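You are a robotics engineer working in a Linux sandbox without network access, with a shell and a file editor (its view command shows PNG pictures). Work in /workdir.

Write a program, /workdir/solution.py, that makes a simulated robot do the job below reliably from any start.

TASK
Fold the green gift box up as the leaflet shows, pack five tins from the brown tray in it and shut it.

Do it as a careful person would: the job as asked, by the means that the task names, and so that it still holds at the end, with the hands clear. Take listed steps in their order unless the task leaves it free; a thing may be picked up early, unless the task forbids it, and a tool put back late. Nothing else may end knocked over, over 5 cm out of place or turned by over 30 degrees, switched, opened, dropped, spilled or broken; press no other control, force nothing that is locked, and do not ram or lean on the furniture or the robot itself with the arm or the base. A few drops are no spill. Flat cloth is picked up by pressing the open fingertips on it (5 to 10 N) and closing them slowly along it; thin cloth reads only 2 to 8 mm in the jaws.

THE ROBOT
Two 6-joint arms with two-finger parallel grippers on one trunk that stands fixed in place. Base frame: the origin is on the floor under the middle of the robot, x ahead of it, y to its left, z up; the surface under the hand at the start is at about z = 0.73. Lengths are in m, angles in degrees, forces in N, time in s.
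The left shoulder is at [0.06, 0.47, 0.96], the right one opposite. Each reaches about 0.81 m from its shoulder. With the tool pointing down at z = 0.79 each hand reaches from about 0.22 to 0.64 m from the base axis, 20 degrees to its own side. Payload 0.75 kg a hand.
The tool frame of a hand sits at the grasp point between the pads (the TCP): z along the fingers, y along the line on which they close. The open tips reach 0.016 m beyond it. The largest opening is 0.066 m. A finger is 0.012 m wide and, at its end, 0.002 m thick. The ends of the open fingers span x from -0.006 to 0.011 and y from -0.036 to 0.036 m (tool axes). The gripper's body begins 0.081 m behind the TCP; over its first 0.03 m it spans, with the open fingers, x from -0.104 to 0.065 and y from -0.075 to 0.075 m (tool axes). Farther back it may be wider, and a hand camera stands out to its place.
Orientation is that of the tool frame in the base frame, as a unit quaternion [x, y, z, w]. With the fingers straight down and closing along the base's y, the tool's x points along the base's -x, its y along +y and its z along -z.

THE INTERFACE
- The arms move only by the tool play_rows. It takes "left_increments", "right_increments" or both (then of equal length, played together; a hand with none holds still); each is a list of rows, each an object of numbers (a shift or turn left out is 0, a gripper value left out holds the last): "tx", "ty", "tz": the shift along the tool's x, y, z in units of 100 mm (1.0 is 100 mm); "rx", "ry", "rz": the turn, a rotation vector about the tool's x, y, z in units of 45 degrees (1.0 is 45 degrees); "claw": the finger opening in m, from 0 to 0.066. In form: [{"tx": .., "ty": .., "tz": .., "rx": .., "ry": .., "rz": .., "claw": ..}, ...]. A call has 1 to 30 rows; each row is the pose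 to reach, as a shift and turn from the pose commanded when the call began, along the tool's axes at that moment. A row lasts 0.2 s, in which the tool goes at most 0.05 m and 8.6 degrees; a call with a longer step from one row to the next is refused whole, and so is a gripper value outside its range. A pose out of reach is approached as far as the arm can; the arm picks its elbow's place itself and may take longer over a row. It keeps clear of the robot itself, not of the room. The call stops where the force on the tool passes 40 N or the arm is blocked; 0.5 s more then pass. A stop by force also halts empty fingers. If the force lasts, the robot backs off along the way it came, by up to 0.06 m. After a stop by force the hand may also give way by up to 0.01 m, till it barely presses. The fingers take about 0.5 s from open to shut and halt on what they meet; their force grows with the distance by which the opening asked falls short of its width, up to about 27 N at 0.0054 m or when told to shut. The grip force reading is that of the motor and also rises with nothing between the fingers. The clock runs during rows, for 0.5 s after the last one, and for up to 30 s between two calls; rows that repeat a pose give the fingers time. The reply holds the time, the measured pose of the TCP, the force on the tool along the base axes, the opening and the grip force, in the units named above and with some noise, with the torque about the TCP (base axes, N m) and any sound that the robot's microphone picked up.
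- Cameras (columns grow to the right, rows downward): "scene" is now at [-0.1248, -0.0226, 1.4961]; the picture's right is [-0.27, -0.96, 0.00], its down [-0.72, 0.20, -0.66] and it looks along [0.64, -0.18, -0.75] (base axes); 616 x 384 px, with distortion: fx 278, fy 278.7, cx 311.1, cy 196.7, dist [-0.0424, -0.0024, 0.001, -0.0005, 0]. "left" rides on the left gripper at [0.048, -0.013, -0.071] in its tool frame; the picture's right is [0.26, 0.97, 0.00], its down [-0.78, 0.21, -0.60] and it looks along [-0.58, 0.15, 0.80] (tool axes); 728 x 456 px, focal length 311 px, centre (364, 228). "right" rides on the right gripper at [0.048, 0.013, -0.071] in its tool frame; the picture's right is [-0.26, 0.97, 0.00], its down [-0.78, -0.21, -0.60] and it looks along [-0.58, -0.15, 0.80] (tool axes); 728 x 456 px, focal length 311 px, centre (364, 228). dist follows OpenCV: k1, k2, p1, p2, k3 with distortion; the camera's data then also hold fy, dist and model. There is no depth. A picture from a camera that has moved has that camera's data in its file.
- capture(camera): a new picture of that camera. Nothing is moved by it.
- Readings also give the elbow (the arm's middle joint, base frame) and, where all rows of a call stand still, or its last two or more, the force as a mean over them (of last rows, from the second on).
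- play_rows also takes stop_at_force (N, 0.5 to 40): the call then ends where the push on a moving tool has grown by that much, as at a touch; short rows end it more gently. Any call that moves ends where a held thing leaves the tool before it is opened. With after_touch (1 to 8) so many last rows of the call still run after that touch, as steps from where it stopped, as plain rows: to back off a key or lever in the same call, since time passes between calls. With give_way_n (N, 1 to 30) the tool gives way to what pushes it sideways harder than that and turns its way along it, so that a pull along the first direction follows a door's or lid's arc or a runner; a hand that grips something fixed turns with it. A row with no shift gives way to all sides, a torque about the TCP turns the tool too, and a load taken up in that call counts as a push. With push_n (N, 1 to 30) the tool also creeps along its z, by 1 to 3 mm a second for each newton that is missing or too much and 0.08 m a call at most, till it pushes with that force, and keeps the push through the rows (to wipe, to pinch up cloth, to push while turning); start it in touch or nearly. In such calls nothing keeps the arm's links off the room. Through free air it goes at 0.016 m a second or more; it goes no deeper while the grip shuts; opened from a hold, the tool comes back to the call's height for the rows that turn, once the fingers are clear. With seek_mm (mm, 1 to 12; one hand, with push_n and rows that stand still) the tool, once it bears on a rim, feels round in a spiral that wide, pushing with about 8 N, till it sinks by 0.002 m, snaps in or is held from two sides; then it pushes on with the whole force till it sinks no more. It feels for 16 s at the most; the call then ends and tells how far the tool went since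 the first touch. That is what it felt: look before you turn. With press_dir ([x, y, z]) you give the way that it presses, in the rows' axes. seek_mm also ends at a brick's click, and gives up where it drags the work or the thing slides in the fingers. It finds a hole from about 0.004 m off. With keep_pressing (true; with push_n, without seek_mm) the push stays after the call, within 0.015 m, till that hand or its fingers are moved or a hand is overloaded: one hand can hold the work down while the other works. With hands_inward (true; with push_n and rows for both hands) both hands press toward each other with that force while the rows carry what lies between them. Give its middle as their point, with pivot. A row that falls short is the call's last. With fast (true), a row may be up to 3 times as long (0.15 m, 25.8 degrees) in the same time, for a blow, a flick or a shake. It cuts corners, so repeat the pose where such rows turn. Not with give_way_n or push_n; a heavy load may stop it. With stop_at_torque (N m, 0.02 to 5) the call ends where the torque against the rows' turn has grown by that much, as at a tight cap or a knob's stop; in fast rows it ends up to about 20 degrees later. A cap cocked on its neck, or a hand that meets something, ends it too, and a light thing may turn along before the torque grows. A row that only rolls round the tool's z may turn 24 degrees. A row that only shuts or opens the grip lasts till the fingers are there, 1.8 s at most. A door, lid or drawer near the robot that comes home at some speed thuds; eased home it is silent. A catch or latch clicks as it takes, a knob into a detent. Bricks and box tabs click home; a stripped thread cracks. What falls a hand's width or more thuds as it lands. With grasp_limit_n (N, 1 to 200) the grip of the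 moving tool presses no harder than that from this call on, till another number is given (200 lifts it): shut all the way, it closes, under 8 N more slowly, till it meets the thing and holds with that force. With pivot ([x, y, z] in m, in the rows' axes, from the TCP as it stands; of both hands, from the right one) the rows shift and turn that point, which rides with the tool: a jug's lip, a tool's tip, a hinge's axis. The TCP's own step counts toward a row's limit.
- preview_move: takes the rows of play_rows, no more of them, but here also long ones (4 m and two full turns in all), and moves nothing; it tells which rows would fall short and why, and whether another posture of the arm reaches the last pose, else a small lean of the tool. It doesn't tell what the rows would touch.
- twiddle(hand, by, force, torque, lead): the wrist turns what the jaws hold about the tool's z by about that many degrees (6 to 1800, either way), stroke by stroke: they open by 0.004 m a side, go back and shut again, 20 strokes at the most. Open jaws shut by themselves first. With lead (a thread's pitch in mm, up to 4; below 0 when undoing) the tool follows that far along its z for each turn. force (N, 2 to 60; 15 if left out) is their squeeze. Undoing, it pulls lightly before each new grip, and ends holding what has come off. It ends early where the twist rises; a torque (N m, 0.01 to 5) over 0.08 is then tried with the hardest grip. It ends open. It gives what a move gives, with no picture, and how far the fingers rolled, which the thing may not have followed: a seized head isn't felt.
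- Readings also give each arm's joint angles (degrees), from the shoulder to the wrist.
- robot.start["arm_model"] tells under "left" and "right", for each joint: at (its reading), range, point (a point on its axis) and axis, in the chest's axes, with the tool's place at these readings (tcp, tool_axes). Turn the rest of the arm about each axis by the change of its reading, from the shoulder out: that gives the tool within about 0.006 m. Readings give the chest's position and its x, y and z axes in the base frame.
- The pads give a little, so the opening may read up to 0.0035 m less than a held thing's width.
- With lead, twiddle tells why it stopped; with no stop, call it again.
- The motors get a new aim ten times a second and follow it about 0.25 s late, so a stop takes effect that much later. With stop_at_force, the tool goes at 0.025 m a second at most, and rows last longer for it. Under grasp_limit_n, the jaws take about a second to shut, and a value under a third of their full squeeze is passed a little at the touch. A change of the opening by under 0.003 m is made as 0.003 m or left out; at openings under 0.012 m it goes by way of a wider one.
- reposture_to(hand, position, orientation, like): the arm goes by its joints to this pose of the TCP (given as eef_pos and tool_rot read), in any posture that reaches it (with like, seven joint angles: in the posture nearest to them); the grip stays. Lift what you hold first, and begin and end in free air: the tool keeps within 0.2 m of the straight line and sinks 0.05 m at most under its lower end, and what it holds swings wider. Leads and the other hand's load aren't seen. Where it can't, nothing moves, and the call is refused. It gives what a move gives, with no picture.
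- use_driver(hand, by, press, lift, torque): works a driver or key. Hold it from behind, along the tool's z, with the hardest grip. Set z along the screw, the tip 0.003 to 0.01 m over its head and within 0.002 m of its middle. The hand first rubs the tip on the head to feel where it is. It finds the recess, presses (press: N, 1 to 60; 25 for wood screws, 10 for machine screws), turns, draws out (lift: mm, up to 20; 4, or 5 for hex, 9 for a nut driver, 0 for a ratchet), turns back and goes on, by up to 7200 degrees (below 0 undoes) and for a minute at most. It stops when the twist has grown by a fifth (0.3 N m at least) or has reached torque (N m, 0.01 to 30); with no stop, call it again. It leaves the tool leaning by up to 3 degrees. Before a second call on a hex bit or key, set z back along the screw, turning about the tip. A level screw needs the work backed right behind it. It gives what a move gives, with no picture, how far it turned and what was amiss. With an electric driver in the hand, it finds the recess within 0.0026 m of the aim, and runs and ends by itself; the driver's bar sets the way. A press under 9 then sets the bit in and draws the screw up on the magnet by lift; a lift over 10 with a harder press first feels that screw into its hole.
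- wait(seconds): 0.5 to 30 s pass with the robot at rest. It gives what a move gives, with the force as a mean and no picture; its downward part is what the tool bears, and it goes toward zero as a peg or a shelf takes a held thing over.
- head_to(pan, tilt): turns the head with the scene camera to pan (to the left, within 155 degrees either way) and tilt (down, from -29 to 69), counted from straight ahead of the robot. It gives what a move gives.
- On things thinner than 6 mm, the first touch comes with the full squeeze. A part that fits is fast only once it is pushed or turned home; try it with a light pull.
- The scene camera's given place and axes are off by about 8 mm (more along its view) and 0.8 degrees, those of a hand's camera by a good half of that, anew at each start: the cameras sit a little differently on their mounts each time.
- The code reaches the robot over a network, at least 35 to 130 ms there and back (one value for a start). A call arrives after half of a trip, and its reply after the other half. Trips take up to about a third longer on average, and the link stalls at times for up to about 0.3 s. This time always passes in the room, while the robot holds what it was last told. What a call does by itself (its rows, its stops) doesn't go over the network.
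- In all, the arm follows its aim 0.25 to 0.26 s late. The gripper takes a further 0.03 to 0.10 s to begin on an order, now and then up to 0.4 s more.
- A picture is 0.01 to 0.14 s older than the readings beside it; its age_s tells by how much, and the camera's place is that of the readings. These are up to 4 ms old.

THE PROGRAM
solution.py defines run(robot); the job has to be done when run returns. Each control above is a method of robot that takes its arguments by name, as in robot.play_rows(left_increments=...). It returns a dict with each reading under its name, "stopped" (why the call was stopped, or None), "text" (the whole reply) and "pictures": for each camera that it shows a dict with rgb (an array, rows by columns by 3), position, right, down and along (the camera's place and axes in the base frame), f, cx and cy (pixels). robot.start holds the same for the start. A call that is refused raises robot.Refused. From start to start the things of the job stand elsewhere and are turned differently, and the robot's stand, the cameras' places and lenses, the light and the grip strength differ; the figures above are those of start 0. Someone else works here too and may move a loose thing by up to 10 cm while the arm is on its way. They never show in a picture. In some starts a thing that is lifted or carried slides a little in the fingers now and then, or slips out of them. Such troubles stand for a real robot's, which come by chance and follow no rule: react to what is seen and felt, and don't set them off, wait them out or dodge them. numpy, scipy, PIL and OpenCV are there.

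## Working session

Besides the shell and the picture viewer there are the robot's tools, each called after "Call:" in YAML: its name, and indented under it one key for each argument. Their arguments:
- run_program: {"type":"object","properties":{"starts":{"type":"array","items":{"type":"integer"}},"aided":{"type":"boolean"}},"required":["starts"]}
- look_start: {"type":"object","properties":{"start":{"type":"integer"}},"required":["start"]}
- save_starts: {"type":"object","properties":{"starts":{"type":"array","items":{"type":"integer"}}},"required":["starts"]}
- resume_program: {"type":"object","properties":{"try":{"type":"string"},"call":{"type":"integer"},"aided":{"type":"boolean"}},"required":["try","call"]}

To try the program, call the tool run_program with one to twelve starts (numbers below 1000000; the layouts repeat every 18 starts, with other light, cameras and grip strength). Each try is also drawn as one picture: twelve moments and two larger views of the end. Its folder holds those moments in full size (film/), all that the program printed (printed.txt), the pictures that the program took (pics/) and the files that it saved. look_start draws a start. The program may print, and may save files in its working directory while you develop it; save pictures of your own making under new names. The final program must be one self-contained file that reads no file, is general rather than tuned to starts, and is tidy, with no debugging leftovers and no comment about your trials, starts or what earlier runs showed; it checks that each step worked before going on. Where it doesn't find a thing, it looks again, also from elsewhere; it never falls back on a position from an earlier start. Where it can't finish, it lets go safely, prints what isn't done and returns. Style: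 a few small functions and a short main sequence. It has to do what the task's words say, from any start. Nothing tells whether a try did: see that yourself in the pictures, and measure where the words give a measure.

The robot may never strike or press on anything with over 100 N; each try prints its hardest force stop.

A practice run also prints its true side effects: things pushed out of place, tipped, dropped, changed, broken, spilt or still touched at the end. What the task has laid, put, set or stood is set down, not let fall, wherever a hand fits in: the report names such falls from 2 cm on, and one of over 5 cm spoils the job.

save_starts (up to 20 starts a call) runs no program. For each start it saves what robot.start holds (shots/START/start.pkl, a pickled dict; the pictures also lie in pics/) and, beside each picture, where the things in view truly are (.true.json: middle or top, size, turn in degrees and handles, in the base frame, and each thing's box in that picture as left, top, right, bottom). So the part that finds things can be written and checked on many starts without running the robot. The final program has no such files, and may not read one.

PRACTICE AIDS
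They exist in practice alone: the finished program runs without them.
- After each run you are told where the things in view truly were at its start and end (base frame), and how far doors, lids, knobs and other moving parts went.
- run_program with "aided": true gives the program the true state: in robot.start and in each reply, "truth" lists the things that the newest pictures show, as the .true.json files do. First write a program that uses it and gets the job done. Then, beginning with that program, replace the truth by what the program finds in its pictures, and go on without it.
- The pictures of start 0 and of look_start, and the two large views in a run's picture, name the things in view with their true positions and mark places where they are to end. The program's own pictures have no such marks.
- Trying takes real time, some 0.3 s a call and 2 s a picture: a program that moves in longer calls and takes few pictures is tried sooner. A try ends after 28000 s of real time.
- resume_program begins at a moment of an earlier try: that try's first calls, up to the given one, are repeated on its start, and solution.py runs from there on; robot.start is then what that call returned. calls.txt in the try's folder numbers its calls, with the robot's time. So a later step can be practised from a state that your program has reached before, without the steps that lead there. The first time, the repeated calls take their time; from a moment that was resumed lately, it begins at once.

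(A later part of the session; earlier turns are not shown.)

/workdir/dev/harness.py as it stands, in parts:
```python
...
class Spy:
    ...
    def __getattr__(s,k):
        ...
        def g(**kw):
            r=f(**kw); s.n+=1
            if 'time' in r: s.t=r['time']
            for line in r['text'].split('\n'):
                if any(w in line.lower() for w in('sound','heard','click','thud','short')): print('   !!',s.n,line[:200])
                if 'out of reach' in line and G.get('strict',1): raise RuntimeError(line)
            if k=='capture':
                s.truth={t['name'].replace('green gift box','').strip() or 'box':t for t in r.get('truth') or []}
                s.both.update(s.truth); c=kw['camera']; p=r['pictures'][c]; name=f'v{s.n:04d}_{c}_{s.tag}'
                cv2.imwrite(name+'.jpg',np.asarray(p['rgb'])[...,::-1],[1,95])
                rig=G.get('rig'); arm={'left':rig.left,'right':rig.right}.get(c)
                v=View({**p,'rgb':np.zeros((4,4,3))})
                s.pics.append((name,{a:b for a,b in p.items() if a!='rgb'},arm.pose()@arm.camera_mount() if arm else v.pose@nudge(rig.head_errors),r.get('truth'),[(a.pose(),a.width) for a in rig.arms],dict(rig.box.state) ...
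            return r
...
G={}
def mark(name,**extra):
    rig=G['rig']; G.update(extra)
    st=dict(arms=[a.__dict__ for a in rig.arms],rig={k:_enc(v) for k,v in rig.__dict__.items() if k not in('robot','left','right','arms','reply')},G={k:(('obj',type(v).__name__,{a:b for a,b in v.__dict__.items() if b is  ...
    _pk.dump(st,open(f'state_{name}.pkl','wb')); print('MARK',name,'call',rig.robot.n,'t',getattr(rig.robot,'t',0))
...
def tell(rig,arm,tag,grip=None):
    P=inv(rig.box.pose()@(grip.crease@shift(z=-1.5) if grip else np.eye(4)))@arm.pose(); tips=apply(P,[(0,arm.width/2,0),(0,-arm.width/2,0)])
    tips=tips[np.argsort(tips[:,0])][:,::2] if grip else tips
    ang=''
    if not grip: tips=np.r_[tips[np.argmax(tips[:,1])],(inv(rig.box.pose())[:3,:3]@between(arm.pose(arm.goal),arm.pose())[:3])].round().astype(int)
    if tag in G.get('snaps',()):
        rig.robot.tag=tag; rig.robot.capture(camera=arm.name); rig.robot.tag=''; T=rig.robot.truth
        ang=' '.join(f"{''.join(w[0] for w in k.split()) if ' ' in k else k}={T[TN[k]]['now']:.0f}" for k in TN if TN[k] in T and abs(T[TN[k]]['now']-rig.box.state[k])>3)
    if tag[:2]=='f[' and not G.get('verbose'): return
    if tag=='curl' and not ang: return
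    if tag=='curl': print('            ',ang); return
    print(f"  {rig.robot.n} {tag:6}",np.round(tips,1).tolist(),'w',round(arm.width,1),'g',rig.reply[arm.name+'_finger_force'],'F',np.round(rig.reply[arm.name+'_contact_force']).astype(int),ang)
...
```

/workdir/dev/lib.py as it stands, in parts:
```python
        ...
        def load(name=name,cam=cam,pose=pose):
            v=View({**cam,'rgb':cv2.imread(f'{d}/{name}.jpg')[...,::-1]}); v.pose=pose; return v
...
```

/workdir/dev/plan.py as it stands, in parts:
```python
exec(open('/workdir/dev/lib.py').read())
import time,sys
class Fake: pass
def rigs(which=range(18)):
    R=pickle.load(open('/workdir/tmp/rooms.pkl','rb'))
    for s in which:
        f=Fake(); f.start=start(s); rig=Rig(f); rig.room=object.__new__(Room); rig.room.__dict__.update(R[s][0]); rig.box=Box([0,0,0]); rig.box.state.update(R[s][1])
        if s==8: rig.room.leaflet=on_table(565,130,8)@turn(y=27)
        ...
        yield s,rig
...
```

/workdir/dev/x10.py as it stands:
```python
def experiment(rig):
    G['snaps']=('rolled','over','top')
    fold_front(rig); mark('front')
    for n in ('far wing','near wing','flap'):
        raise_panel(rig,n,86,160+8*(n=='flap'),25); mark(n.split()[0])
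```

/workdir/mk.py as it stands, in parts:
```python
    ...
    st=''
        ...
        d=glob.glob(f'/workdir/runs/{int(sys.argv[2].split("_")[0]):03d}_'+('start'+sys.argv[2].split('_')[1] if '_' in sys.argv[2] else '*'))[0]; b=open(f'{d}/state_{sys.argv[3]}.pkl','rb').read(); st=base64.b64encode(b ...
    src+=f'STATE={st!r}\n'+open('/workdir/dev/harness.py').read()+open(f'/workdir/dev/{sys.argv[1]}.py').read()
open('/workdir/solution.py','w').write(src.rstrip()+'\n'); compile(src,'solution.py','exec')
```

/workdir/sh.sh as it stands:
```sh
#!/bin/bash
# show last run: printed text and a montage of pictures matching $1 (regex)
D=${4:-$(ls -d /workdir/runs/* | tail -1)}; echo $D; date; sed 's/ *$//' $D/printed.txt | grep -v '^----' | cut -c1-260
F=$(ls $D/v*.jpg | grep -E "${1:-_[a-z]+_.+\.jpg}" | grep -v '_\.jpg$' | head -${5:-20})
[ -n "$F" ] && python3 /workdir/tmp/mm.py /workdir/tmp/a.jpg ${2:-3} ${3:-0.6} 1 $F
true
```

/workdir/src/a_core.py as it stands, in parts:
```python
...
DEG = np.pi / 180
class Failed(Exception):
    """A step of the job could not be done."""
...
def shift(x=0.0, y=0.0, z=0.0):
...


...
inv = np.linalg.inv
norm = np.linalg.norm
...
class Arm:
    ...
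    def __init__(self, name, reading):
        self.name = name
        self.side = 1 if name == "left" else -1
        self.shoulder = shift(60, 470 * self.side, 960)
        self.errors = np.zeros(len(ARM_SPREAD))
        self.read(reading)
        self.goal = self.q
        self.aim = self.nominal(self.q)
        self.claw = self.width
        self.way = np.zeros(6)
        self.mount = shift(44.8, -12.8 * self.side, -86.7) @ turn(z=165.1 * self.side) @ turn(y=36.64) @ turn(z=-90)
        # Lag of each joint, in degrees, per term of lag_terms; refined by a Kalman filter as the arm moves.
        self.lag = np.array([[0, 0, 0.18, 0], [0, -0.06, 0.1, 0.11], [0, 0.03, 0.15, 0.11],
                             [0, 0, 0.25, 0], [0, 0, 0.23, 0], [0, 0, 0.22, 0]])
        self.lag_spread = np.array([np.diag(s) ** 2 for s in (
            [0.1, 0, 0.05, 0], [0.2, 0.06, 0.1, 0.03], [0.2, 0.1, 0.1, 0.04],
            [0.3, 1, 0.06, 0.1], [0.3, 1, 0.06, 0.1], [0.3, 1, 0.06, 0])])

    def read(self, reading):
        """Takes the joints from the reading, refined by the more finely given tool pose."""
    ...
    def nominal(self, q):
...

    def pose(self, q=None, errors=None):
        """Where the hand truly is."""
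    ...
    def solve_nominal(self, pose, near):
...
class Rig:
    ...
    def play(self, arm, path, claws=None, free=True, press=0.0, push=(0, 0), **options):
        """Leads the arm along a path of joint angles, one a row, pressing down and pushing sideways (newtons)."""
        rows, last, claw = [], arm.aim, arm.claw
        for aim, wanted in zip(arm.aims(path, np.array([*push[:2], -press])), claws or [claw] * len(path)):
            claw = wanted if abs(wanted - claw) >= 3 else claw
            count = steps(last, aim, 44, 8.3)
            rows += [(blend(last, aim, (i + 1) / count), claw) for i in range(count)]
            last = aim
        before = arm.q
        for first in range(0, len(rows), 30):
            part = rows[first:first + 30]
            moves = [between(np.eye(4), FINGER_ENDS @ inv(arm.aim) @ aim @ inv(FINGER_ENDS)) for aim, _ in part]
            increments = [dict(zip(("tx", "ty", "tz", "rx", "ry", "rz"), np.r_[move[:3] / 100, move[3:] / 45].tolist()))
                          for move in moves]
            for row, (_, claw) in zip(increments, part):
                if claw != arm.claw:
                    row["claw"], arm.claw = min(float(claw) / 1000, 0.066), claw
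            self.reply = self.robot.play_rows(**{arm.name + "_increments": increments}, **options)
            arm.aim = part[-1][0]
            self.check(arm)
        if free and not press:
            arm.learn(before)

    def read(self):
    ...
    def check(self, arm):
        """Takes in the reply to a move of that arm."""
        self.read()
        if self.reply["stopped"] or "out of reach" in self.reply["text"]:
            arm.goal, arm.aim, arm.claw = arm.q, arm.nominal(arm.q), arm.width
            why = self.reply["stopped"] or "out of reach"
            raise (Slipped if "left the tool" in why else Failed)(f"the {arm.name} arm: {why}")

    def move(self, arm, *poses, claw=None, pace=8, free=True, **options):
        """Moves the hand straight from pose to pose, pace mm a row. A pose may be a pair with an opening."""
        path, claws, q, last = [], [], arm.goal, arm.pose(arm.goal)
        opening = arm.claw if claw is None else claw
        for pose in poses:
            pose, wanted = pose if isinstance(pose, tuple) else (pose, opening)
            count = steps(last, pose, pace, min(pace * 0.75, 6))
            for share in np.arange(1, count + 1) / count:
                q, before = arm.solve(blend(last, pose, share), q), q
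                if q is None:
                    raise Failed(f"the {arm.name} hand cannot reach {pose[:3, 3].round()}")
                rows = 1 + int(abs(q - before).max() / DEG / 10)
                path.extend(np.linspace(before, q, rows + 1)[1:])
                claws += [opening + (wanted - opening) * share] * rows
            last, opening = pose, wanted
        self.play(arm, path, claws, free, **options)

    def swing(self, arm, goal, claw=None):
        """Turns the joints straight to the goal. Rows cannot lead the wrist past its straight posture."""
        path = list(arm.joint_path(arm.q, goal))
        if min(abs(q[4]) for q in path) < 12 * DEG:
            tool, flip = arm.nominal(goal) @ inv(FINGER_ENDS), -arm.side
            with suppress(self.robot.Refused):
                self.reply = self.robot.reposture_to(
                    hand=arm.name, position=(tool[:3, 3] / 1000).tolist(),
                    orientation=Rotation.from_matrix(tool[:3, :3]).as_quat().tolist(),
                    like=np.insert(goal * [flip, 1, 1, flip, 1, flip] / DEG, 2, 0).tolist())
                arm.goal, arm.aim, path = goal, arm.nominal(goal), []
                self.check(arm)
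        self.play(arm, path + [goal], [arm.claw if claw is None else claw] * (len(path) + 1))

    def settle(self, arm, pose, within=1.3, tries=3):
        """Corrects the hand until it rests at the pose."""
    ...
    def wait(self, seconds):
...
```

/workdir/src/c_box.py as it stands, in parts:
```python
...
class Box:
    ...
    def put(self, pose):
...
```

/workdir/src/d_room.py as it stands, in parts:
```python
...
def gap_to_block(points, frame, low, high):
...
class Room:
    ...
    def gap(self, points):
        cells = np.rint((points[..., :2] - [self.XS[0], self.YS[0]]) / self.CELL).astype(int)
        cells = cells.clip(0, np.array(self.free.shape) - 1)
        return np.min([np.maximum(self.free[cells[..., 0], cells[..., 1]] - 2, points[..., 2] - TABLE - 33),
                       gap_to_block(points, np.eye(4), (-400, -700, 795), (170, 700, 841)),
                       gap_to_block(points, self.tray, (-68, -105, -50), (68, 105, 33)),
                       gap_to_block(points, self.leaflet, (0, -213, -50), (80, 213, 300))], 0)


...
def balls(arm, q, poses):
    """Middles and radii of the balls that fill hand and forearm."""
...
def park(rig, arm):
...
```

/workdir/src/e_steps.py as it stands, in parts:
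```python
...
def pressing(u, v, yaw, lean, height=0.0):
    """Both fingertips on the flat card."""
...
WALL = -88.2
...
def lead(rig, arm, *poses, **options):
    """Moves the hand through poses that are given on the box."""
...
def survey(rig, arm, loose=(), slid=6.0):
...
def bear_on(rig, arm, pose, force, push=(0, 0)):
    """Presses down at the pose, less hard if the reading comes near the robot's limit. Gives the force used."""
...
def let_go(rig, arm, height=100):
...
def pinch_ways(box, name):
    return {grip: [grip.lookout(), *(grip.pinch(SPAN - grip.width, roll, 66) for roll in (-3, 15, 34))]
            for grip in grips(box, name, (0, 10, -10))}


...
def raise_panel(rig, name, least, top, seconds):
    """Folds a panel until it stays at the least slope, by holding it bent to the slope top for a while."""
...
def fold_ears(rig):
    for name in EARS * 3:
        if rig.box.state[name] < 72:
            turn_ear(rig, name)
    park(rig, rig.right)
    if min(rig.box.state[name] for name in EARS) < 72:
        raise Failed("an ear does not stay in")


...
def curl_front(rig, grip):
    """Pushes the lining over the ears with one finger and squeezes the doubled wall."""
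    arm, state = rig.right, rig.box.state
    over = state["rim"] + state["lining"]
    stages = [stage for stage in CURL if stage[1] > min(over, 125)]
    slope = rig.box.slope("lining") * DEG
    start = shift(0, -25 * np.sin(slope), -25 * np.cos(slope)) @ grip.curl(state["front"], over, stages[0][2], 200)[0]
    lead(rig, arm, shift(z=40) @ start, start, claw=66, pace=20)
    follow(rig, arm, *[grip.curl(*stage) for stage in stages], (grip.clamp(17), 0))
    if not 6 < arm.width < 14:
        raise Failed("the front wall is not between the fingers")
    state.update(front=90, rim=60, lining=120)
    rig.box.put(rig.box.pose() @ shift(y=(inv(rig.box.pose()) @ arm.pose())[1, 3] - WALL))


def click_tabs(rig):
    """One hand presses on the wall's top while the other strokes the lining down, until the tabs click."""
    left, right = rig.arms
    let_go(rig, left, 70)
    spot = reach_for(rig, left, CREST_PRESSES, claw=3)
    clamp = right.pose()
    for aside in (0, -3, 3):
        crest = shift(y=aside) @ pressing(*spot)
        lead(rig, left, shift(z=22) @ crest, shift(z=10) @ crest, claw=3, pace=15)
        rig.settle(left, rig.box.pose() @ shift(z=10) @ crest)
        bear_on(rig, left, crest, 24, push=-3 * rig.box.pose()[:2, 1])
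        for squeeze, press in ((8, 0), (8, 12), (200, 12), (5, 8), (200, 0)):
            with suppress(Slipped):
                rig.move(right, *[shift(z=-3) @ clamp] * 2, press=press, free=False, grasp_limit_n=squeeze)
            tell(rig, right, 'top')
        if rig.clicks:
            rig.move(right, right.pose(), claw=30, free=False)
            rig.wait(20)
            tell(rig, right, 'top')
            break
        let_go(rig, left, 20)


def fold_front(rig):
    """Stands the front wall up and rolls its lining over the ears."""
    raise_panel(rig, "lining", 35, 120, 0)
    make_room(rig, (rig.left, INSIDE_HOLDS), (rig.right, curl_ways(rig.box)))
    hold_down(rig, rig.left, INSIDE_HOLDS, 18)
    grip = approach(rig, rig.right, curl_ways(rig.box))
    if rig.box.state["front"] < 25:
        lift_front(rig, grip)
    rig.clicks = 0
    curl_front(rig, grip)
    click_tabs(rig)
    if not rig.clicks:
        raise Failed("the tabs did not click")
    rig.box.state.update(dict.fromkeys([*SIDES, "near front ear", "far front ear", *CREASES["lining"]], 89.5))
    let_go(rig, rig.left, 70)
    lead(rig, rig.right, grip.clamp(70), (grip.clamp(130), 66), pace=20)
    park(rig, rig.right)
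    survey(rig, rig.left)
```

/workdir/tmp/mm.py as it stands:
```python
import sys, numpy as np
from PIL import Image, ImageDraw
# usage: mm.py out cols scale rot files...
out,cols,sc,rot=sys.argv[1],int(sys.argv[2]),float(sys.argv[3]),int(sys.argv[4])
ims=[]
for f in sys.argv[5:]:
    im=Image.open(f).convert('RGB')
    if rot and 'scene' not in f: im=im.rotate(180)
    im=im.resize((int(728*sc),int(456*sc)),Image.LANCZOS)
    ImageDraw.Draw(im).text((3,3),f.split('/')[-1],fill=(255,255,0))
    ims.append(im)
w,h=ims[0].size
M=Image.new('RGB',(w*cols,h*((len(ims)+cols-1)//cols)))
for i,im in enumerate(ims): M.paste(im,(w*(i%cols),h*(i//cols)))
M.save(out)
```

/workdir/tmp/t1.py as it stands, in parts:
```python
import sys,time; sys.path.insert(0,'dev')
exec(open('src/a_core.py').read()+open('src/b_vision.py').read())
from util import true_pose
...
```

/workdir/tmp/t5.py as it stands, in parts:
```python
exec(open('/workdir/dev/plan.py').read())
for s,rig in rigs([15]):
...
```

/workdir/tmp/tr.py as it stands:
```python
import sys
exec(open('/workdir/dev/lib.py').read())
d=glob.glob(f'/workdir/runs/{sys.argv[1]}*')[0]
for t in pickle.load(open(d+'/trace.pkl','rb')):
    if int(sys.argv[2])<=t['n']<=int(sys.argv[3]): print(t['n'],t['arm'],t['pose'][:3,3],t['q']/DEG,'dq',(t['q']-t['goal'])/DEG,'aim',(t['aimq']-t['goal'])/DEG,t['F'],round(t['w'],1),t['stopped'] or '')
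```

```bash
cd /workdir && python3 tmp/tr.py 044 355 395 | cut -c1-330 | grep -E 'left|stop'; python3 - <<'E'
import pickle,glob
seen=set()
for f in sorted(glob.glob('/workdir/runs/*/trace.pkl')):
    for t in pickle.load(open(f,'rb')):
        if t.get('stopped'): print(f.split('/')[3],t['n'],t['arm'],t['stopped'][:250])
E
```

```text
355 left [327.1  99.1 739.3] [-43.   35.8 126.2  48.8 -34.8 -15.7] dq [-0.3  0.6  0.6 -0.2  0.3 -0.1] aim [-0.1  0.4 -0.  -0.5 -0.1  0.1] [-4.5, 3.2, 5.4] 20.2 
356 left [332.   96.9 737.5] [-42.9  36.7 125.5  47.3 -35.6 -13.6] dq [-0.2 -0.5  0.4 -0.3  0.5  0.2] aim [-0.   0.7  0.6 -0.2  1.3  0.1] [-3.2, 3.1, 20.5] 20.2 
357 left [332.2  96.9 737.4] [-42.9  36.7 125.5  47.2 -35.6 -13.6] dq [-0.2 -0.4  0.4 -0.3  0.5  0.2] aim [-0.   1.   0.8  0.   2.2  0.1] [-2.3, 2.7, 23.1] 20.2 
358 left [333.5  97.6 737. ] [-42.8  36.7 125.3  47.4 -35.1 -14.1] dq [-0.1 -0.5  0.2 -0.1  1.  -0.3] aim [-0.   1.4  1.   0.2  2.9  0.1] [-2.9, 4.0, 29.0] 20.2 
392 right [351.5  -2.  748.4] [ 61.   48.3  72.6 -10.3  49.8  36.6] dq [0. 0. 0. 0. 0. 0.] aim [ 0.  0. -0. -0.  0.  0.] [-0.8, -2.4, 0.4] 21.6 stopped in row 1 (right hand): the held thing left the tool; the commanded pose is now the measured one
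395 left [342.5  87.8 833.6] [-42.6  21.  126.9  60.1 -29.9 -29.8] dq [ 0.2 -2.2 -0.3 -2.1 -1.9  1.6] aim [-0.  -1.2  0.5 -0.   0.2 -0.1] [5.7, -5.4, -7.2] 20.2 
011_start15 76 left stopped in row 1 (left hand): the force on the tool passed its limit at 49 N (the readings are from after the stop); the commanded pose is now the measured one
016_start15 112 left stopped in row 5 (left hand): the force on the tool passed its limit at 42 N (the readings are from after the stop); the commanded pose is now the measured one
017_start15 80 left stopped in row 2 (left hand): the force on the tool passed its limit at 49 N (the readings are from after the stop); the commanded pose is now the measured one
023_start15 87 left stopped in row 2 (left hand): the force on the tool passed its limit at 40 N (the readings are from after the stop); the commanded pose is now the measured one
028_start15 305 left stopped in row 11 (left hand): the held thing left the tool; the commanded pose is now the measured one
028_start15 356 right stopped in row 3 (left hand): the force on the tool passed its limit at 43 N (the readings are from after the stop); the commanded pose is now the measured one
029_start15 355 left stopped in row 2 (left hand): the force on the tool passed its limit at 40 N (the readings are from after the stop); the commanded pose is now the measured one
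031_start15 395 right stopped in row 2 (right hand): the held thing left the tool; the commanded pose is now the measured one
032_start15 396 right stopped in row 2 (right hand): the held thing left the tool; the commanded pose is now the measured one
032_start15 405 right stopped in row 1 (right hand): the held thing left the tool; the commanded pose is now the measured one
032_start15 406 right stopped in row 1 (right hand): the held thing left the tool; the commanded pose is now the measured one
033_start15 360 right stopped in row 15 (right hand): the force on the tool passed its limit at 43 N (the readings are from after the stop); the commanded pose is now the measured one
035_start15 402 right stopped in row 1 (right hand): the force on the tool passed its limit at 40 N (the readings are from after the stop); the commanded pose is now the measured one
036_start15 400 right stopped in row 1 (right hand): the held thing left the tool; the commanded pose is now the measured one
038_start15 409 right stopped in row 1 (right hand): the held thing left the tool; the commanded pose is now the measured one
041_start15 389 right stopped in row 1 (right hand): the held thing left the tool; the commanded pose is now the measured one
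043_start15 399 left stopped in row 2 (left hand): the force on the tool passed its limit at 46 N (the readings are from after the stop) (hand on the other arm); the commanded pose is now the measured one
044_start15 392 right stopped in row 1 (right hand): the held thing left the tool; the commanded pose is now the measured one
044_start15 467 left stopped in row 2 (left hand): the force on the tool passed its limit at 44 N (the readings are from after the stop); the commanded pose is now the measured one
```

```bash
cd /workdir && grep -h "out of reach" runs/*/printed.txt | cut -c1-260 | head -5; python3 tmp/tr.py 028 285 300 | grep right | cut -c1-200;  python3 tmp/tr.py 044 340 366 | grep right | cut -c1-200; python3 tmp/tr.py 044 452 456 | cut -c1-200
```

```text
   !! 110 left hand out of reach, approached as far as the arm can: row 2 (row 2: the arm can't take that pose from this posture; short by 0.005 m and 6.0 degrees)
   !! 111 left hand out of reach, approached as far as the arm can: row 1 (row 1: the arm can't take that pose from this posture; short by 0.006 m and 6.0 degrees)
   !! 94 left hand out of reach, approached as far as the arm can: row 5 (row 5: the arm would meet the robot's body; short by 0.008 m and 2.0 degrees)
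   !! 95 left hand out of reach, approached as far as the arm can: row 1 (row 1: the arm would meet the robot's body; short by 0.007 m and 1.0 degrees)
   !! 96 left hand out of reach, approached as far as the arm can: row 1 (row 1: the arm would meet the robot's body; short by 0.007 m and 1.0 degrees)
291 right [298.3  40.8 843.4] [  57.1   33.4   88.2 -143.7  -36.1  -66.4] dq [ 0.  -0.1  0.6  0.4  0.  -0.8] aim [-0.  -1.5 -0.2  0.5 -0.3 -0.3] [-0.7, 0.3, -7.1] 66.0 
295 right [ 330.  -557.3 1017.5] [-16.6 -14.6 110.   -1.7  85.1 -46.3] dq [-0.3 -0.1  0.6  1.1 -0.5 -0.9] aim [-0.  -0.5  0.3  0.7  0.2 -0.3] [8.9, -2.5, 2.0] 66.0 
359 right [344.7 -51.7 839.1] [58.6 31.5 84.7 -9.1 54.7 32.8] dq [ 0.3 -0.   0.7 -0.3 -0.2 -0.2] aim [ 0.2  0.3 -0.3 -0.3 -0.4 -0. ] [-6.6, -9.4, 1.1] 66.0 
362 right [385.2 -74.7 754.3] [47.6 38.9 91.5 12.5 36.   8.8] dq [ 0.2 -0.   0.9 -0.2 -0.5 -0.3] aim [ 0.2  0.3 -0.4  0.6 -0.3 -0.5] [-6.7, -6.8, 3.4] 24.2 
363 right [385.  -73.6 754.2] [47.6 38.9 91.5 13.  35.9  8.8] dq [ 0.2  0.   0.8  0.3 -0.6 -0.3] aim [ 0.   0.3 -0.4  0.7  0.3  0.1] [-3.0, -4.0, 1.6] 24.2 
364 right [384.5 -74.7 753.9] [47.6 38.9 91.5 12.6 36.2  9. ] dq [ 0.2  0.   0.8 -0.1 -0.3 -0.1] aim [ 0.  -0.1 -0.4  0.1  0.3  0.1] [-5.2, -5.0, 0.9] 24.2 
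365 right [385.5 -73.7 755.6] [47.6 39.  91.  12.4 36.7  9.4] dq [ 0.2  0.   0.3 -0.3  0.2  0.3] aim [ 0.  -0.4 -0.4  0.4  0.4  0.1] [-4.7, -6.1, 0.7] 24.2 
366 right [381.3 -66.1 758.4] [48.4 38.9 90.5 13.  36.8  9.5] dq [ 1.   0.1 -0.1  0.4  0.1  0.3] aim [ 0.  -1.4 -0.5  0.1  0.4  0.1] [0.6, 3.8, -5.7] 1.9 
452 left [438.   51.8 863. ] [ -39.6   30.8   89.2  141.   -37.6 -107.4] dq [ 0.4 -1.   0.4 -0.7  0.   0.6] aim [-0.4  0.5 -0.5  2.9  0.1 -2.4] [0.0, 0.4, -6.5] 2.3 
453 right [350.6  -9.9 861.5] [60.4 37.2 69.9 -8.6 63.9 34. ] dq [-0.1 -0.4  0.7 -0.   0.2 -0.2] aim [ 0.1 -1.6 -0.5  0.3  0.4 -0.5] [0.9, 1.2, -7.5] 65.8 
454 right [ 328.9 -561.1 1019.7] [-17.7 -14.7 109.6  -1.2  85.5 -47.4] dq [-1.4 -0.2  0.2  1.5 -0.1 -2. ] aim [-0.  -0.5 -0.2  0.4  0.4 -0.5] [7.5, -1.6, 2.4] 65.8 
```

```bash
cd /workdir && python3 - <<'E'
p='src/a_core.py'; s=open(p).read()
s=s.replace('''        """Takes in the reply to a move of that arm."""
        self.read()
        if self.reply["stopped"] or "out of reach" in self.reply["text"]:
            arm.goal, arm.aim, arm.claw = arm.q, arm.nominal(arm.q), arm.width
''','''        """Takes in the reply to a move of that arm. A stop leaves both arms aiming at where they are."""
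        self.read()
        if self.reply["stopped"] or "out of reach" in self.reply["text"]:
            for each in self.arms if self.reply["stopped"] else [arm]:
                each.goal, each.aim = each.q, each.nominal(each.q)
            arm.claw = arm.width
''')
open(p,'w').write(s)
p='src/e_steps.py'; s=open(p).read()
a=s.index("    clamp = right.pose()\n"); b=s.index("def fold_front")
s=s[:a]+'''    for aside in (0, 2, -2):
        rig.box.put(rig.box.pose() @ shift(y=(inv(rig.box.pose()) @ right.pose())[1, 3] - WALL))
        crest, clamp = shift(y=aside) @ pressing(*spot), right.pose()
        lead(rig, left, shift(z=22) @ crest, shift(z=10) @ crest, claw=3, pace=15)
        rig.settle(left, rig.box.pose() @ shift(z=10) @ crest)
        bear_on(rig, left, crest, 28, push=-3 * rig.box.pose()[:2, 1])
        for squeeze, press in ((8, 12), (8, 18), (6, 18), (6, 22), (200, 12)):
            with suppress(Slipped):
                rig.move(right, *[shift(z=-3) @ clamp] * 3, press=press, free=False, grasp_limit_n=squeeze)
            tell(rig, right, 'top')
        if rig.clicks:
            rig.move(right, right.pose(), claw=30, free=False)
            rig.wait(20)
            tell(rig, right, 'top')
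            break
        rig.move(right, *[shift(z=3) @ clamp] * 2, press=-8, free=False, grasp_limit_n=5)
        let_go(rig, left, 20)


'''+s[b:]
s=s.replace('''    state.update(front=90, rim=60, lining=120)
    rig.box.put(rig.box.pose() @ shift(y=(inv(rig.box.pose()) @ arm.pose())[1, 3] - WALL))
''','''    state.update(front=90, rim=60, lining=120)
''')
s=s.replace('''    park(rig, rig.right)
    survey(rig, rig.left)''','''    survey(rig, rig.right)
    park(rig, rig.right)
''')
open(p,'w').write(s)
E
sed -i "s/G\['snaps'\]=.*/G['snaps']=('rolled','over','top')/" dev/x10.py; python3 mk.py x10 28 lining
```

```text
resume 028_start15 340
```

Call:
resume_program:
  try: "028_start15"
  call: 340
  aided: true

```text
start 15: the program ran to its end; ended at 730 s after 97 calls; force stops 0; side effects: tea box lid is still touched; picture: runs/045_start15/film.png
truly, at the start (base frame, m): green gift box middle [0.392, 0.157, 0.731], turned -4.0 degrees; tin middle [0.371, -0.242, 0.749], turned 58.0 degrees; green gift box inside top [0.392, 0.159, 0.733], turned -4.0 degrees; tin middle [0.374, -0.171, 0.749], turned 83.0 degrees; tin middle [0.435, -0.209, 0.749], turned 33.0 degrees; tin middle [0.311, -0.203, 0.749], turned 108.0 degrees; tin middle [0.432, -0.281, 0.749], turned 8.0 degrees; brown tray middle [0.388, -0.216, 0.737], turned 58.0 degrees; green gift box front wall middle [0.383, 0.041, 0.731], turned to -0.0 degrees (shut 90.0, open 0.0); green gift box wall top middle [0.381, 0.012, 0.731], turned to -0.0 degrees (shut 90.0, open 0.0); green gift box left front ear middle [0.272, 0.048, 0.731], turned to -0.0 degrees (shut 90.0, open 0.0); green gift box inner wall middle [0.379, -0.015, 0.731], turned to 0.0 degrees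 (shut 90.0, open 0.0); green gift box left side middle [0.28, 0.165, 0.731], turned to 0.0 degrees (shut 90.0, open 0.0); green gift box right front ear middle [0.495, 0.032, 0.731], turned to -0.0 degrees (shut 90.0, open 0.0); green gift box right side middle [0.503, 0.149, 0.731], turned to 0.0 degrees (shut 90.0, open 0.0); green gift box back wall middle [0.4, 0.274, 0.731], turned to -0.0 degrees (shut 90.0, open 0.0)
truly, at the end (base frame, m): green gift box middle [0.339, 0.086, 0.732], turned 31.0 degrees; tin middle [0.371, -0.242, 0.749], turned 58.0 degrees; green gift box inside top [0.338, 0.087, 0.733], turned 31.0 degrees; tin middle [0.374, -0.171, 0.749], turned 83.0 degrees; tin middle [0.435, -0.209, 0.749], turned 33.0 degrees; tin middle [0.311, -0.203, 0.749], turned 108.0 degrees; tin middle [0.432, -0.281, 0.749], turned 8.0 degrees; green gift box right lid wing middle [0.307, 0.337, 0.732], turned to 2.8 degrees (shut 90.0, open 0.0); green gift box lid middle [0.222, 0.282, 0.731], turned to 0.0 degrees (shut 90.0, open 0.0); green gift box lid flap middle [0.167, 0.374, 0.731], turned to 0.1 degrees (shut 90.0, open 0.0); green gift box right back ear middle [0.343, 0.195, 0.757], turned to 83.2 degrees (shut 90.0, open 0.0); green gift box back wall middle [0.279, 0.186, 0.732], turned to -0.0 degrees (shut 90.0, open 0.0); green gift box left lid wing middle [0.133, 0.233, 0.732], turned to 0.6 degrees (shut 90.0, open 0.0); green gift box left back ear middle [0.241, 0.134, 0.757], turned to 83.3 degrees (shut 90.0, open 0.0); green gift box right side middle [0.413, 0.131, 0.757], turned to 88.9 degrees (shut 90.0, open 0.0); green gift box left side middle [0.264, 0.041, 0.757], turned to 88.9 degrees (shut 90.0, open 0.0)
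truly, parts that move: green gift box front wall turns from 90 (shut) to 0 (open) degrees: -0 at the start, -0 to 90.6 on the way, 89.5 at the end; green gift box wall top turns from 90 (shut) to 0 (open) degrees: -0 at the start, -0 to 83.7 on the way, 83.7 at the end; green gift box left front ear turns from 90 (shut) to 0 (open) degrees: -0 at the start, -0 to 91.5 on the way, 89.6 at the end; green gift box inner wall turns from 90 (shut) to 0 (open) degrees: 0 at the start, 0 to 124 on the way, 95.5 at the end; green gift box left side turns from 90 (shut) to 0 (open) degrees: 0 at the start, 0 to 88.9 on the way, 88.9 at the end; green gift box right front ear turns from 90 (shut) to 0 (open) degrees: -0 at the start, -0 to 90.7 on the way, 89.6 at the end; green gift box right side turns from 90 (shut) to 0 (open) degrees: 0 at the start, 0 to 88.9 on the way, 88.9 at the end; green gift box back wall turns from 90 (shut) to 0 (open) degrees: -0 at the start, -0.2 to 0.7 on the way, -0 at the end
                                                                                                                                                                                                                                                                                                                                                                                                                                                                                                                                                                                                                                                                                                                                                                                                                                                                                                                                                                                                                                                                                                                                                                                                                                                                                                                                                                                                                                    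                                                                                                                                                                                                                                                                                                                                                                                                                                                                                                                                                                                                                                                                                                                                                                                                                                                                                                                                                                                                                                                                                                                                                              .
```

```bash
cd /workdir && ./sh.sh 'left_(top|over|rolled)' 4 0.45 | tail -n +13
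```

```text
 choose right 3  room 12.0 [-7. 53. 32.]
 361 see [337.8  88.2  29.7] err [-3.2 -1.8  0.7] mis [0.1 0.3]
  365 in     [[-27.6, 22.4], [-4.0, 27.8]] w 24.2 g 0.0 F [-7 -7  4]
 choose left 31 (68, -85, -110, -36, 48) room 17.0 [ 132.  -32. -101.]
  402 bear8  [67, -81, 53, 0, 3, -1] w 1.8 g 0.1 F [-3  5 12]
  403 bear19 [67, -82, 53, 0, 2, -1] w 1.7 g 0.1 F [-2  6 21]
  404 bear23 [67, -82, 53, 0, 2, -1] w 2.2 g 0.0 F [-8  8 26]
  406 top    [-37, -84, 15, 0, -1, 2] w 8.8 g 9.1 F [ 0 -1  6] rim=72 lining=108 ns=88 nfe=90 fs=88 ffe=90
   !! 407 heard: click, click
  408 top    [-37, -84, 14, 0, 0, 1] w 8.9 g 9.6 F [ 5  8 12] rim=81 lining=100 ns=89 nfe=90 fs=89 ffe=90
  410 top    [-38, -84, 12, -1, -1, -2] w 9.1 g 6.8 F [ 6 10  9] rim=81 lining=99 ns=89 nfe=90 fs=89 ffe=90
  412 top    [-41, -84, 7, -4, -1, -7] w 9.4 g 7.8 F [ 1 -1 11] rim=82 lining=99 ns=89 nfe=90 fs=89 ffe=90
  414 top    [-42, -86, 6, -4, -2, -8] w 8.2 g 30.7 F [5 8 3] rim=82 lining=98 ns=89 nfe=90 fs=89 ffe=90
  417 top    [-42, -73, 6, 0, 3, 0] w 30.2 g 0.0 F [ 0 -1  1] rim=84 lining=96 ns=89 nfe=90 fs=89 ffe=90
 421 see [337.1  87.3  29.9] err [-2.9 -1.7  0.9] mis [0.2 0.2] rim=90/84 lining=90/96
      CHEAT [337.4  86.9  29.9]
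MARK front call 424 t 712.9
 choose left 12  room 21.0 [ 5. 58. 21.]
 428 see [336.5  86.8  30. ] err [-3.5 -2.2  1. ] mis [0.1 0.1]
  433 bear8  [61, 241, 3, 0, 0, -1] w 66.0 g 0.2 F [ 0 -1 10]
  434 bear20 [61, 241, 3, 0, 0, -1] w 66.0 g 0.0 F [ 3 -2 24]
  435 bear24 [61, 241, 3, 0, 0, -1] w 66.0 g 0.0 F [ 2 -1 31]
  436 sq     [[-40.7, 0.7], [22.0, 3.2]] w 62.8 g 8.7 F [ 9  6 22]
   !! 437 left hand out of reach, approached as far as the arm can: row 12 (row 12: the arm would meet the robot's body; short by 0.005 m and 4.0 degrees)
EXC run:1347 > experiment:1400 > raise_panel:1133 > pinch_up:1086 > lead:932 > move:289 > _traced:1333 > play:253 > g:1306 RuntimeError: left hand out of reach, approached as far as the arm can: row 12 (row 12: the arm would meet the robot's body; short by 0.0
                                                                                                                                                                                                                                                                    
```

```bash
cd /workdir && grep -l "robot's body" runs/*/printed.txt; cat > tmp/t6.py <<'E'
exec(open('/workdir/dev/plan.py').read())
import re
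s,rig=next(rigs([15])); L=rig.left
for f in sorted(glob.glob('/workdir/runs/*/printed.txt')):
    ns=[int(m) for m in re.findall(r"!! (\d+) left hand out of reach.*robot's body",open(f).read())]
    if not ns: continue
    for t in pickle.load(open(f.replace('printed.txt','trace.pkl'),'rb')):
        if t['n'] in ns or t['n']+1 in ns:
          for k in ('q','goal'):
            q=t[k]; P=L.nominal(q); m,r=balls(L,q,P)
            g=gap_to_block(m,np.eye(4),(-400,-700,795),(170,700,841))-r
            print(f[14:17],t['n'],k,q/DEG,P[:3,3],g.min().round(),g.argmin(),m[g.argmin()], 'base',(norm(m[:,:2]-[60,470],axis=1)-r)[:11].min().round())
E
python3 tmp/t6.py; python3 tmp/mm.py tmp/b.jpg 1 1 1 runs/045*/film/11*
```

```text
runs/010_start15/printed.txt
runs/020_start15/printed.txt
runs/026_start15/printed.txt
runs/045_start15/printed.txt
020 94 q [-67.3  18.8 125.   39.5  31.3  -1.2] [268.8 159.4 782.9] 3.0 0 [169.4 167.7 860. ] base 296.0
020 94 goal [-70.1  21.4 127.3  51.9  29.7 -15.9] [262.5 161.3 766.7] -19.0 0 [158.6 170.4 837.5] base 287.0
020 95 q [-67.3  18.8 125.   39.7  31.2  -1.5] [268.8 159.5 782.6] 3.0 0 [169.4 167.7 859.7] base 295.0
020 95 goal [-68.   26.8 125.8  58.4  26.6 -21.2] [275.6 159.9 740.1] -14.0 0 [171.8 169.1 811.1] base 296.0
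020 96 q [-67.4  18.8 125.1  39.8  31.2  -1.5] [268.8 159.7 782.5] 2.0 0 [169.3 168.  859.5] base 295.0
020 96 goal [-68.   26.8 125.8  58.4  26.6 -21.2] [275.6 159.9 740.1] -14.0 0 [171.8 169.1 811.1] base 296.0
026 195 q [-59.1  23.9  95.5   6.7  69.8  27.4] [287.2 138.7 851.6] 111.0 10 [286.9 134.1 875.2] base 358.0
026 195 goal [-67.   36.9  98.4   8.1  53.7  17.5] [240.9 108.5 739.2] -13.0 0 [173.1  82.8 842.2] base 357.0
045 436 q [-30.8  23.4 129.6   6.4  36.4  29.2] [302.4 344.1 732.1] 73.0 0 [259.  297.2 840.7] base 232.0
045 436 goal [-31.1  23.4 129.4   6.9  37.1  28.5] [301.8 344.  732.9] 73.0 0 [258.8 296.  841.2] base 233.0
045 437 q [-30.8  23.4 129.6   6.4  36.4  29.2] [302.4 344.1 732.1] 73.0 0 [259.  297.2 840.7] base 232.0
045 437 goal [-57.5  24.  137.8  57.9  43.7 -47.1] [296.2 335.1 752.3] 19.0 0 [205.5 263.4 802.5] base 198.0
```

View /workdir/tmp/b.jpg

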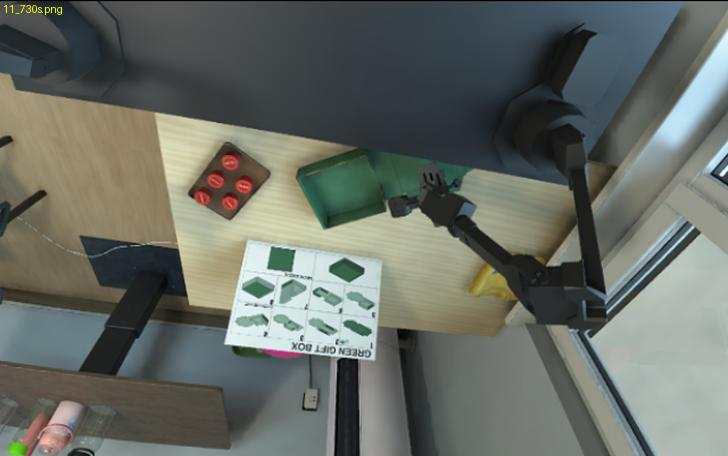

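```bash
cd /workdir && python3 - <<'E'
p='src/a_core.py'; s=open(p).read()
a=s.index('        if self.reply["stopped"] or "out of reach"'); b=s.index("    def move(self")
s=s[:a]+'''        why = self.reply["stopped"]
        if why:
            for each in self.arms:
                each.goal, each.aim = each.q, each.nominal(each.q)
            arm.claw = arm.width
            raise (Slipped if "left the tool" in why else Failed)(f"the {arm.name} arm: {why}")
        if "out of reach" in self.reply["text"]:
            arm.aim = arm.nominal(arm.q + arm.solve_nominal(arm.aim, arm.q) - arm.goal)
            arm.goal, arm.astray = arm.q, True
            raise Failed(f"the {arm.name} arm fell short")

'''+s[b:]
s=s.replace("        self.way = np.zeros(6)\n","        self.way = np.zeros(6)\n        self.astray = False\n")
s=s.replace("if free and not press:","if free and not press and not arm.astray:")
s=s.replace('''        """Turns the joints straight to the goal. Rows cannot lead the wrist past its straight posture."""''','''        """Turns the joints straight to the goal.

        Rows cannot lead the wrist past its straight posture, nor an arm whose aim is not known exactly.
        """''')
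s=s.replace("        if min(abs(q[4]) for q in path) < 12 * DEG:","        if arm.astray or min(abs(q[4]) for q in path) < 12 * DEG:")
s=s.replace("arm.goal, arm.aim, path = goal, arm.nominal(goal), []","arm.goal, arm.aim, arm.astray, path = goal, arm.nominal(goal), False, []")
open(p,'w').write(s)
p='src/d_room.py'; s=open(p).read()
s=s.replace("(170, 700, 841)","(174, 700, 843)")
open(p,'w').write(s)
p='src/e_steps.py'; s=open(p).read()
s=s.replace("for roll in (-3, 15, 34))]","for roll in (-3, 15, 37))]")
open(p,'w').write(s)
p='dev/harness.py'; s=open(p).read()
s=s.replace("G.get('strict',1)","G.get('strict',0)")
s=s.replace("    if tag[:2]=='f[' and","    if tag[:4]=='bear' and not G.get('verbose'): return\n    if tag[:2]=='f[' and")
open(p,'w').write(s)
E
cat > dev/x12.py <<'E'
def experiment(rig):
    G['snaps']=('rolled','over','top')
    for n in ('far wing','near wing','flap'):
        raise_panel(rig,n,86,160+8*(n=='flap'),25); mark(n.split()[0])
E
python3 mk.py x12 45 front
```

```text
resume 045_start15 424
```

Call:
resume_program:
  try: "045_start15"
  call: 424
  aided: true

```text
start 15: the program ran to its end; ended at 1091 s after 280 calls; force stops 1, the hardest at 46 N; side effects: none; picture: runs/046_start15/film.png
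truly, at the start (base frame, m): green gift box middle [0.392, 0.157, 0.731], turned -4.0 degrees; tin middle [0.371, -0.242, 0.749], turned 58.0 degrees; green gift box inside top [0.392, 0.159, 0.733], turned -4.0 degrees; tin middle [0.374, -0.171, 0.749], turned 83.0 degrees; tin middle [0.435, -0.209, 0.749], turned 33.0 degrees; tin middle [0.311, -0.203, 0.749], turned 108.0 degrees; tin middle [0.432, -0.281, 0.749], turned 8.0 degrees; brown tray middle [0.388, -0.216, 0.737], turned 58.0 degrees; green gift box front wall middle [0.383, 0.041, 0.731], turned to -0.0 degrees (shut 90.0, open 0.0); green gift box wall top middle [0.381, 0.012, 0.731], turned to -0.0 degrees (shut 90.0, open 0.0); green gift box left front ear middle [0.272, 0.048, 0.731], turned to -0.0 degrees (shut 90.0, open 0.0); green gift box inner wall middle [0.379, -0.015, 0.731], turned to 0.0 degrees (shut 90.0, open 0.0); green gift box left side middle [0.28, 0.165, 0.731], turned to 0.0 degrees (shut 90.0, open 0.0); green gift box right front ear middle [0.495, 0.032, 0.731], turned to -0.0 degrees (shut 90.0, open 0.0); green gift box right side middle [0.503, 0.149, 0.731], turned to 0.0 degrees (shut 90.0, open 0.0); green gift box back wall middle [0.4, 0.274, 0.731], turned to -0.0 degrees (shut 90.0, open 0.0)
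truly, at the end (base frame, m): green gift box middle [0.345, 0.065, 0.732], turned -16.0 degrees; tin middle [0.371, -0.242, 0.749], turned 58.0 degrees; green gift box inside top [0.346, 0.066, 0.733], turned -16.0 degrees; tin middle [0.374, -0.171, 0.749], turned 83.0 degrees; tin middle [0.435, -0.209, 0.749], turned 33.0 degrees; tin middle [0.311, -0.203, 0.749], turned 108.0 degrees; tin middle [0.432, -0.281, 0.749], turned 8.0 degrees; green gift box lid flap middle [0.43, 0.365, 0.752], turned to 96.4 degrees (shut 90.0, open 0.0); green gift box left lid wing middle [0.33, 0.309, 0.751], turned to 92.9 degrees (shut 90.0, open 0.0); green gift box lid middle [0.407, 0.284, 0.731], turned to -0.0 degrees (shut 90.0, open 0.0); green gift box right lid wing middle [0.487, 0.265, 0.751], turned to 90.5 degrees (shut 90.0, open 0.0); green gift box back wall middle [0.377, 0.177, 0.731], turned to -0.0 degrees (shut 90.0, open 0.0); green gift box left back ear middle [0.313, 0.169, 0.757], turned to 82.9 degrees (shut 90.0, open 0.0); green gift box right back ear middle [0.427, 0.137, 0.757], turned to 82.8 degrees (shut 90.0, open 0.0); green gift box left side middle [0.262, 0.088, 0.757], turned to 88.9 degrees (shut 90.0, open 0.0); green gift box right side middle [0.429, 0.041, 0.757], turned to 89.2 degrees (shut 90.0, open 0.0)
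truly, parts that move: green gift box front wall turns from 90 (shut) to 0 (open) degrees: -0 at the start, -0 to 90.6 on the way, 89.5 at the end; green gift box wall top turns from 90 (shut) to 0 (open) degrees: -0 at the start, -0 to 83.7 on the way, 83.6 at the end; green gift box left front ear turns from 90 (shut) to 0 (open) degrees: -0 at the start, -0 to 91.5 on the way, 89.6 at the end; green gift box inner wall turns from 90 (shut) to 0 (open) degrees: 0 at the start, 0 to 124 on the way, 95.5 at the end; green gift box left side turns from 90 (shut) to 0 (open) degrees: 0 at the start, 0 to 88.9 on the way, 88.9 at the end; green gift box right front ear turns from 90 (shut) to 0 (open) degrees: -0 at the start, -0 to 90.7 on the way, 89.6 at the end; green gift box right side turns from 90 (shut) to 0 (open) degrees: 0 at the start, 0 to 89.2 on the way, 89.2 at the end; green gift box back wall turns from 90 (shut) to 0 (open) degrees: -0 at the start, -0.7 to 0.7 on the way, -0 at the end
                                                                                                                                                                                                                                                                                                                                                                                                                                                                                                                                                                                                                                                                                                                                                                                                                                                                                                                                                                                                                                                                                                                                                                                                                                                                                                                                                                                                                                    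                                                                                                                                                                                                                                                                                                                                                                                                                                                                                                                                                                                                                                                                                                                                                                                                                                                                                                                                                                                                                                                                                                                                                              .
```

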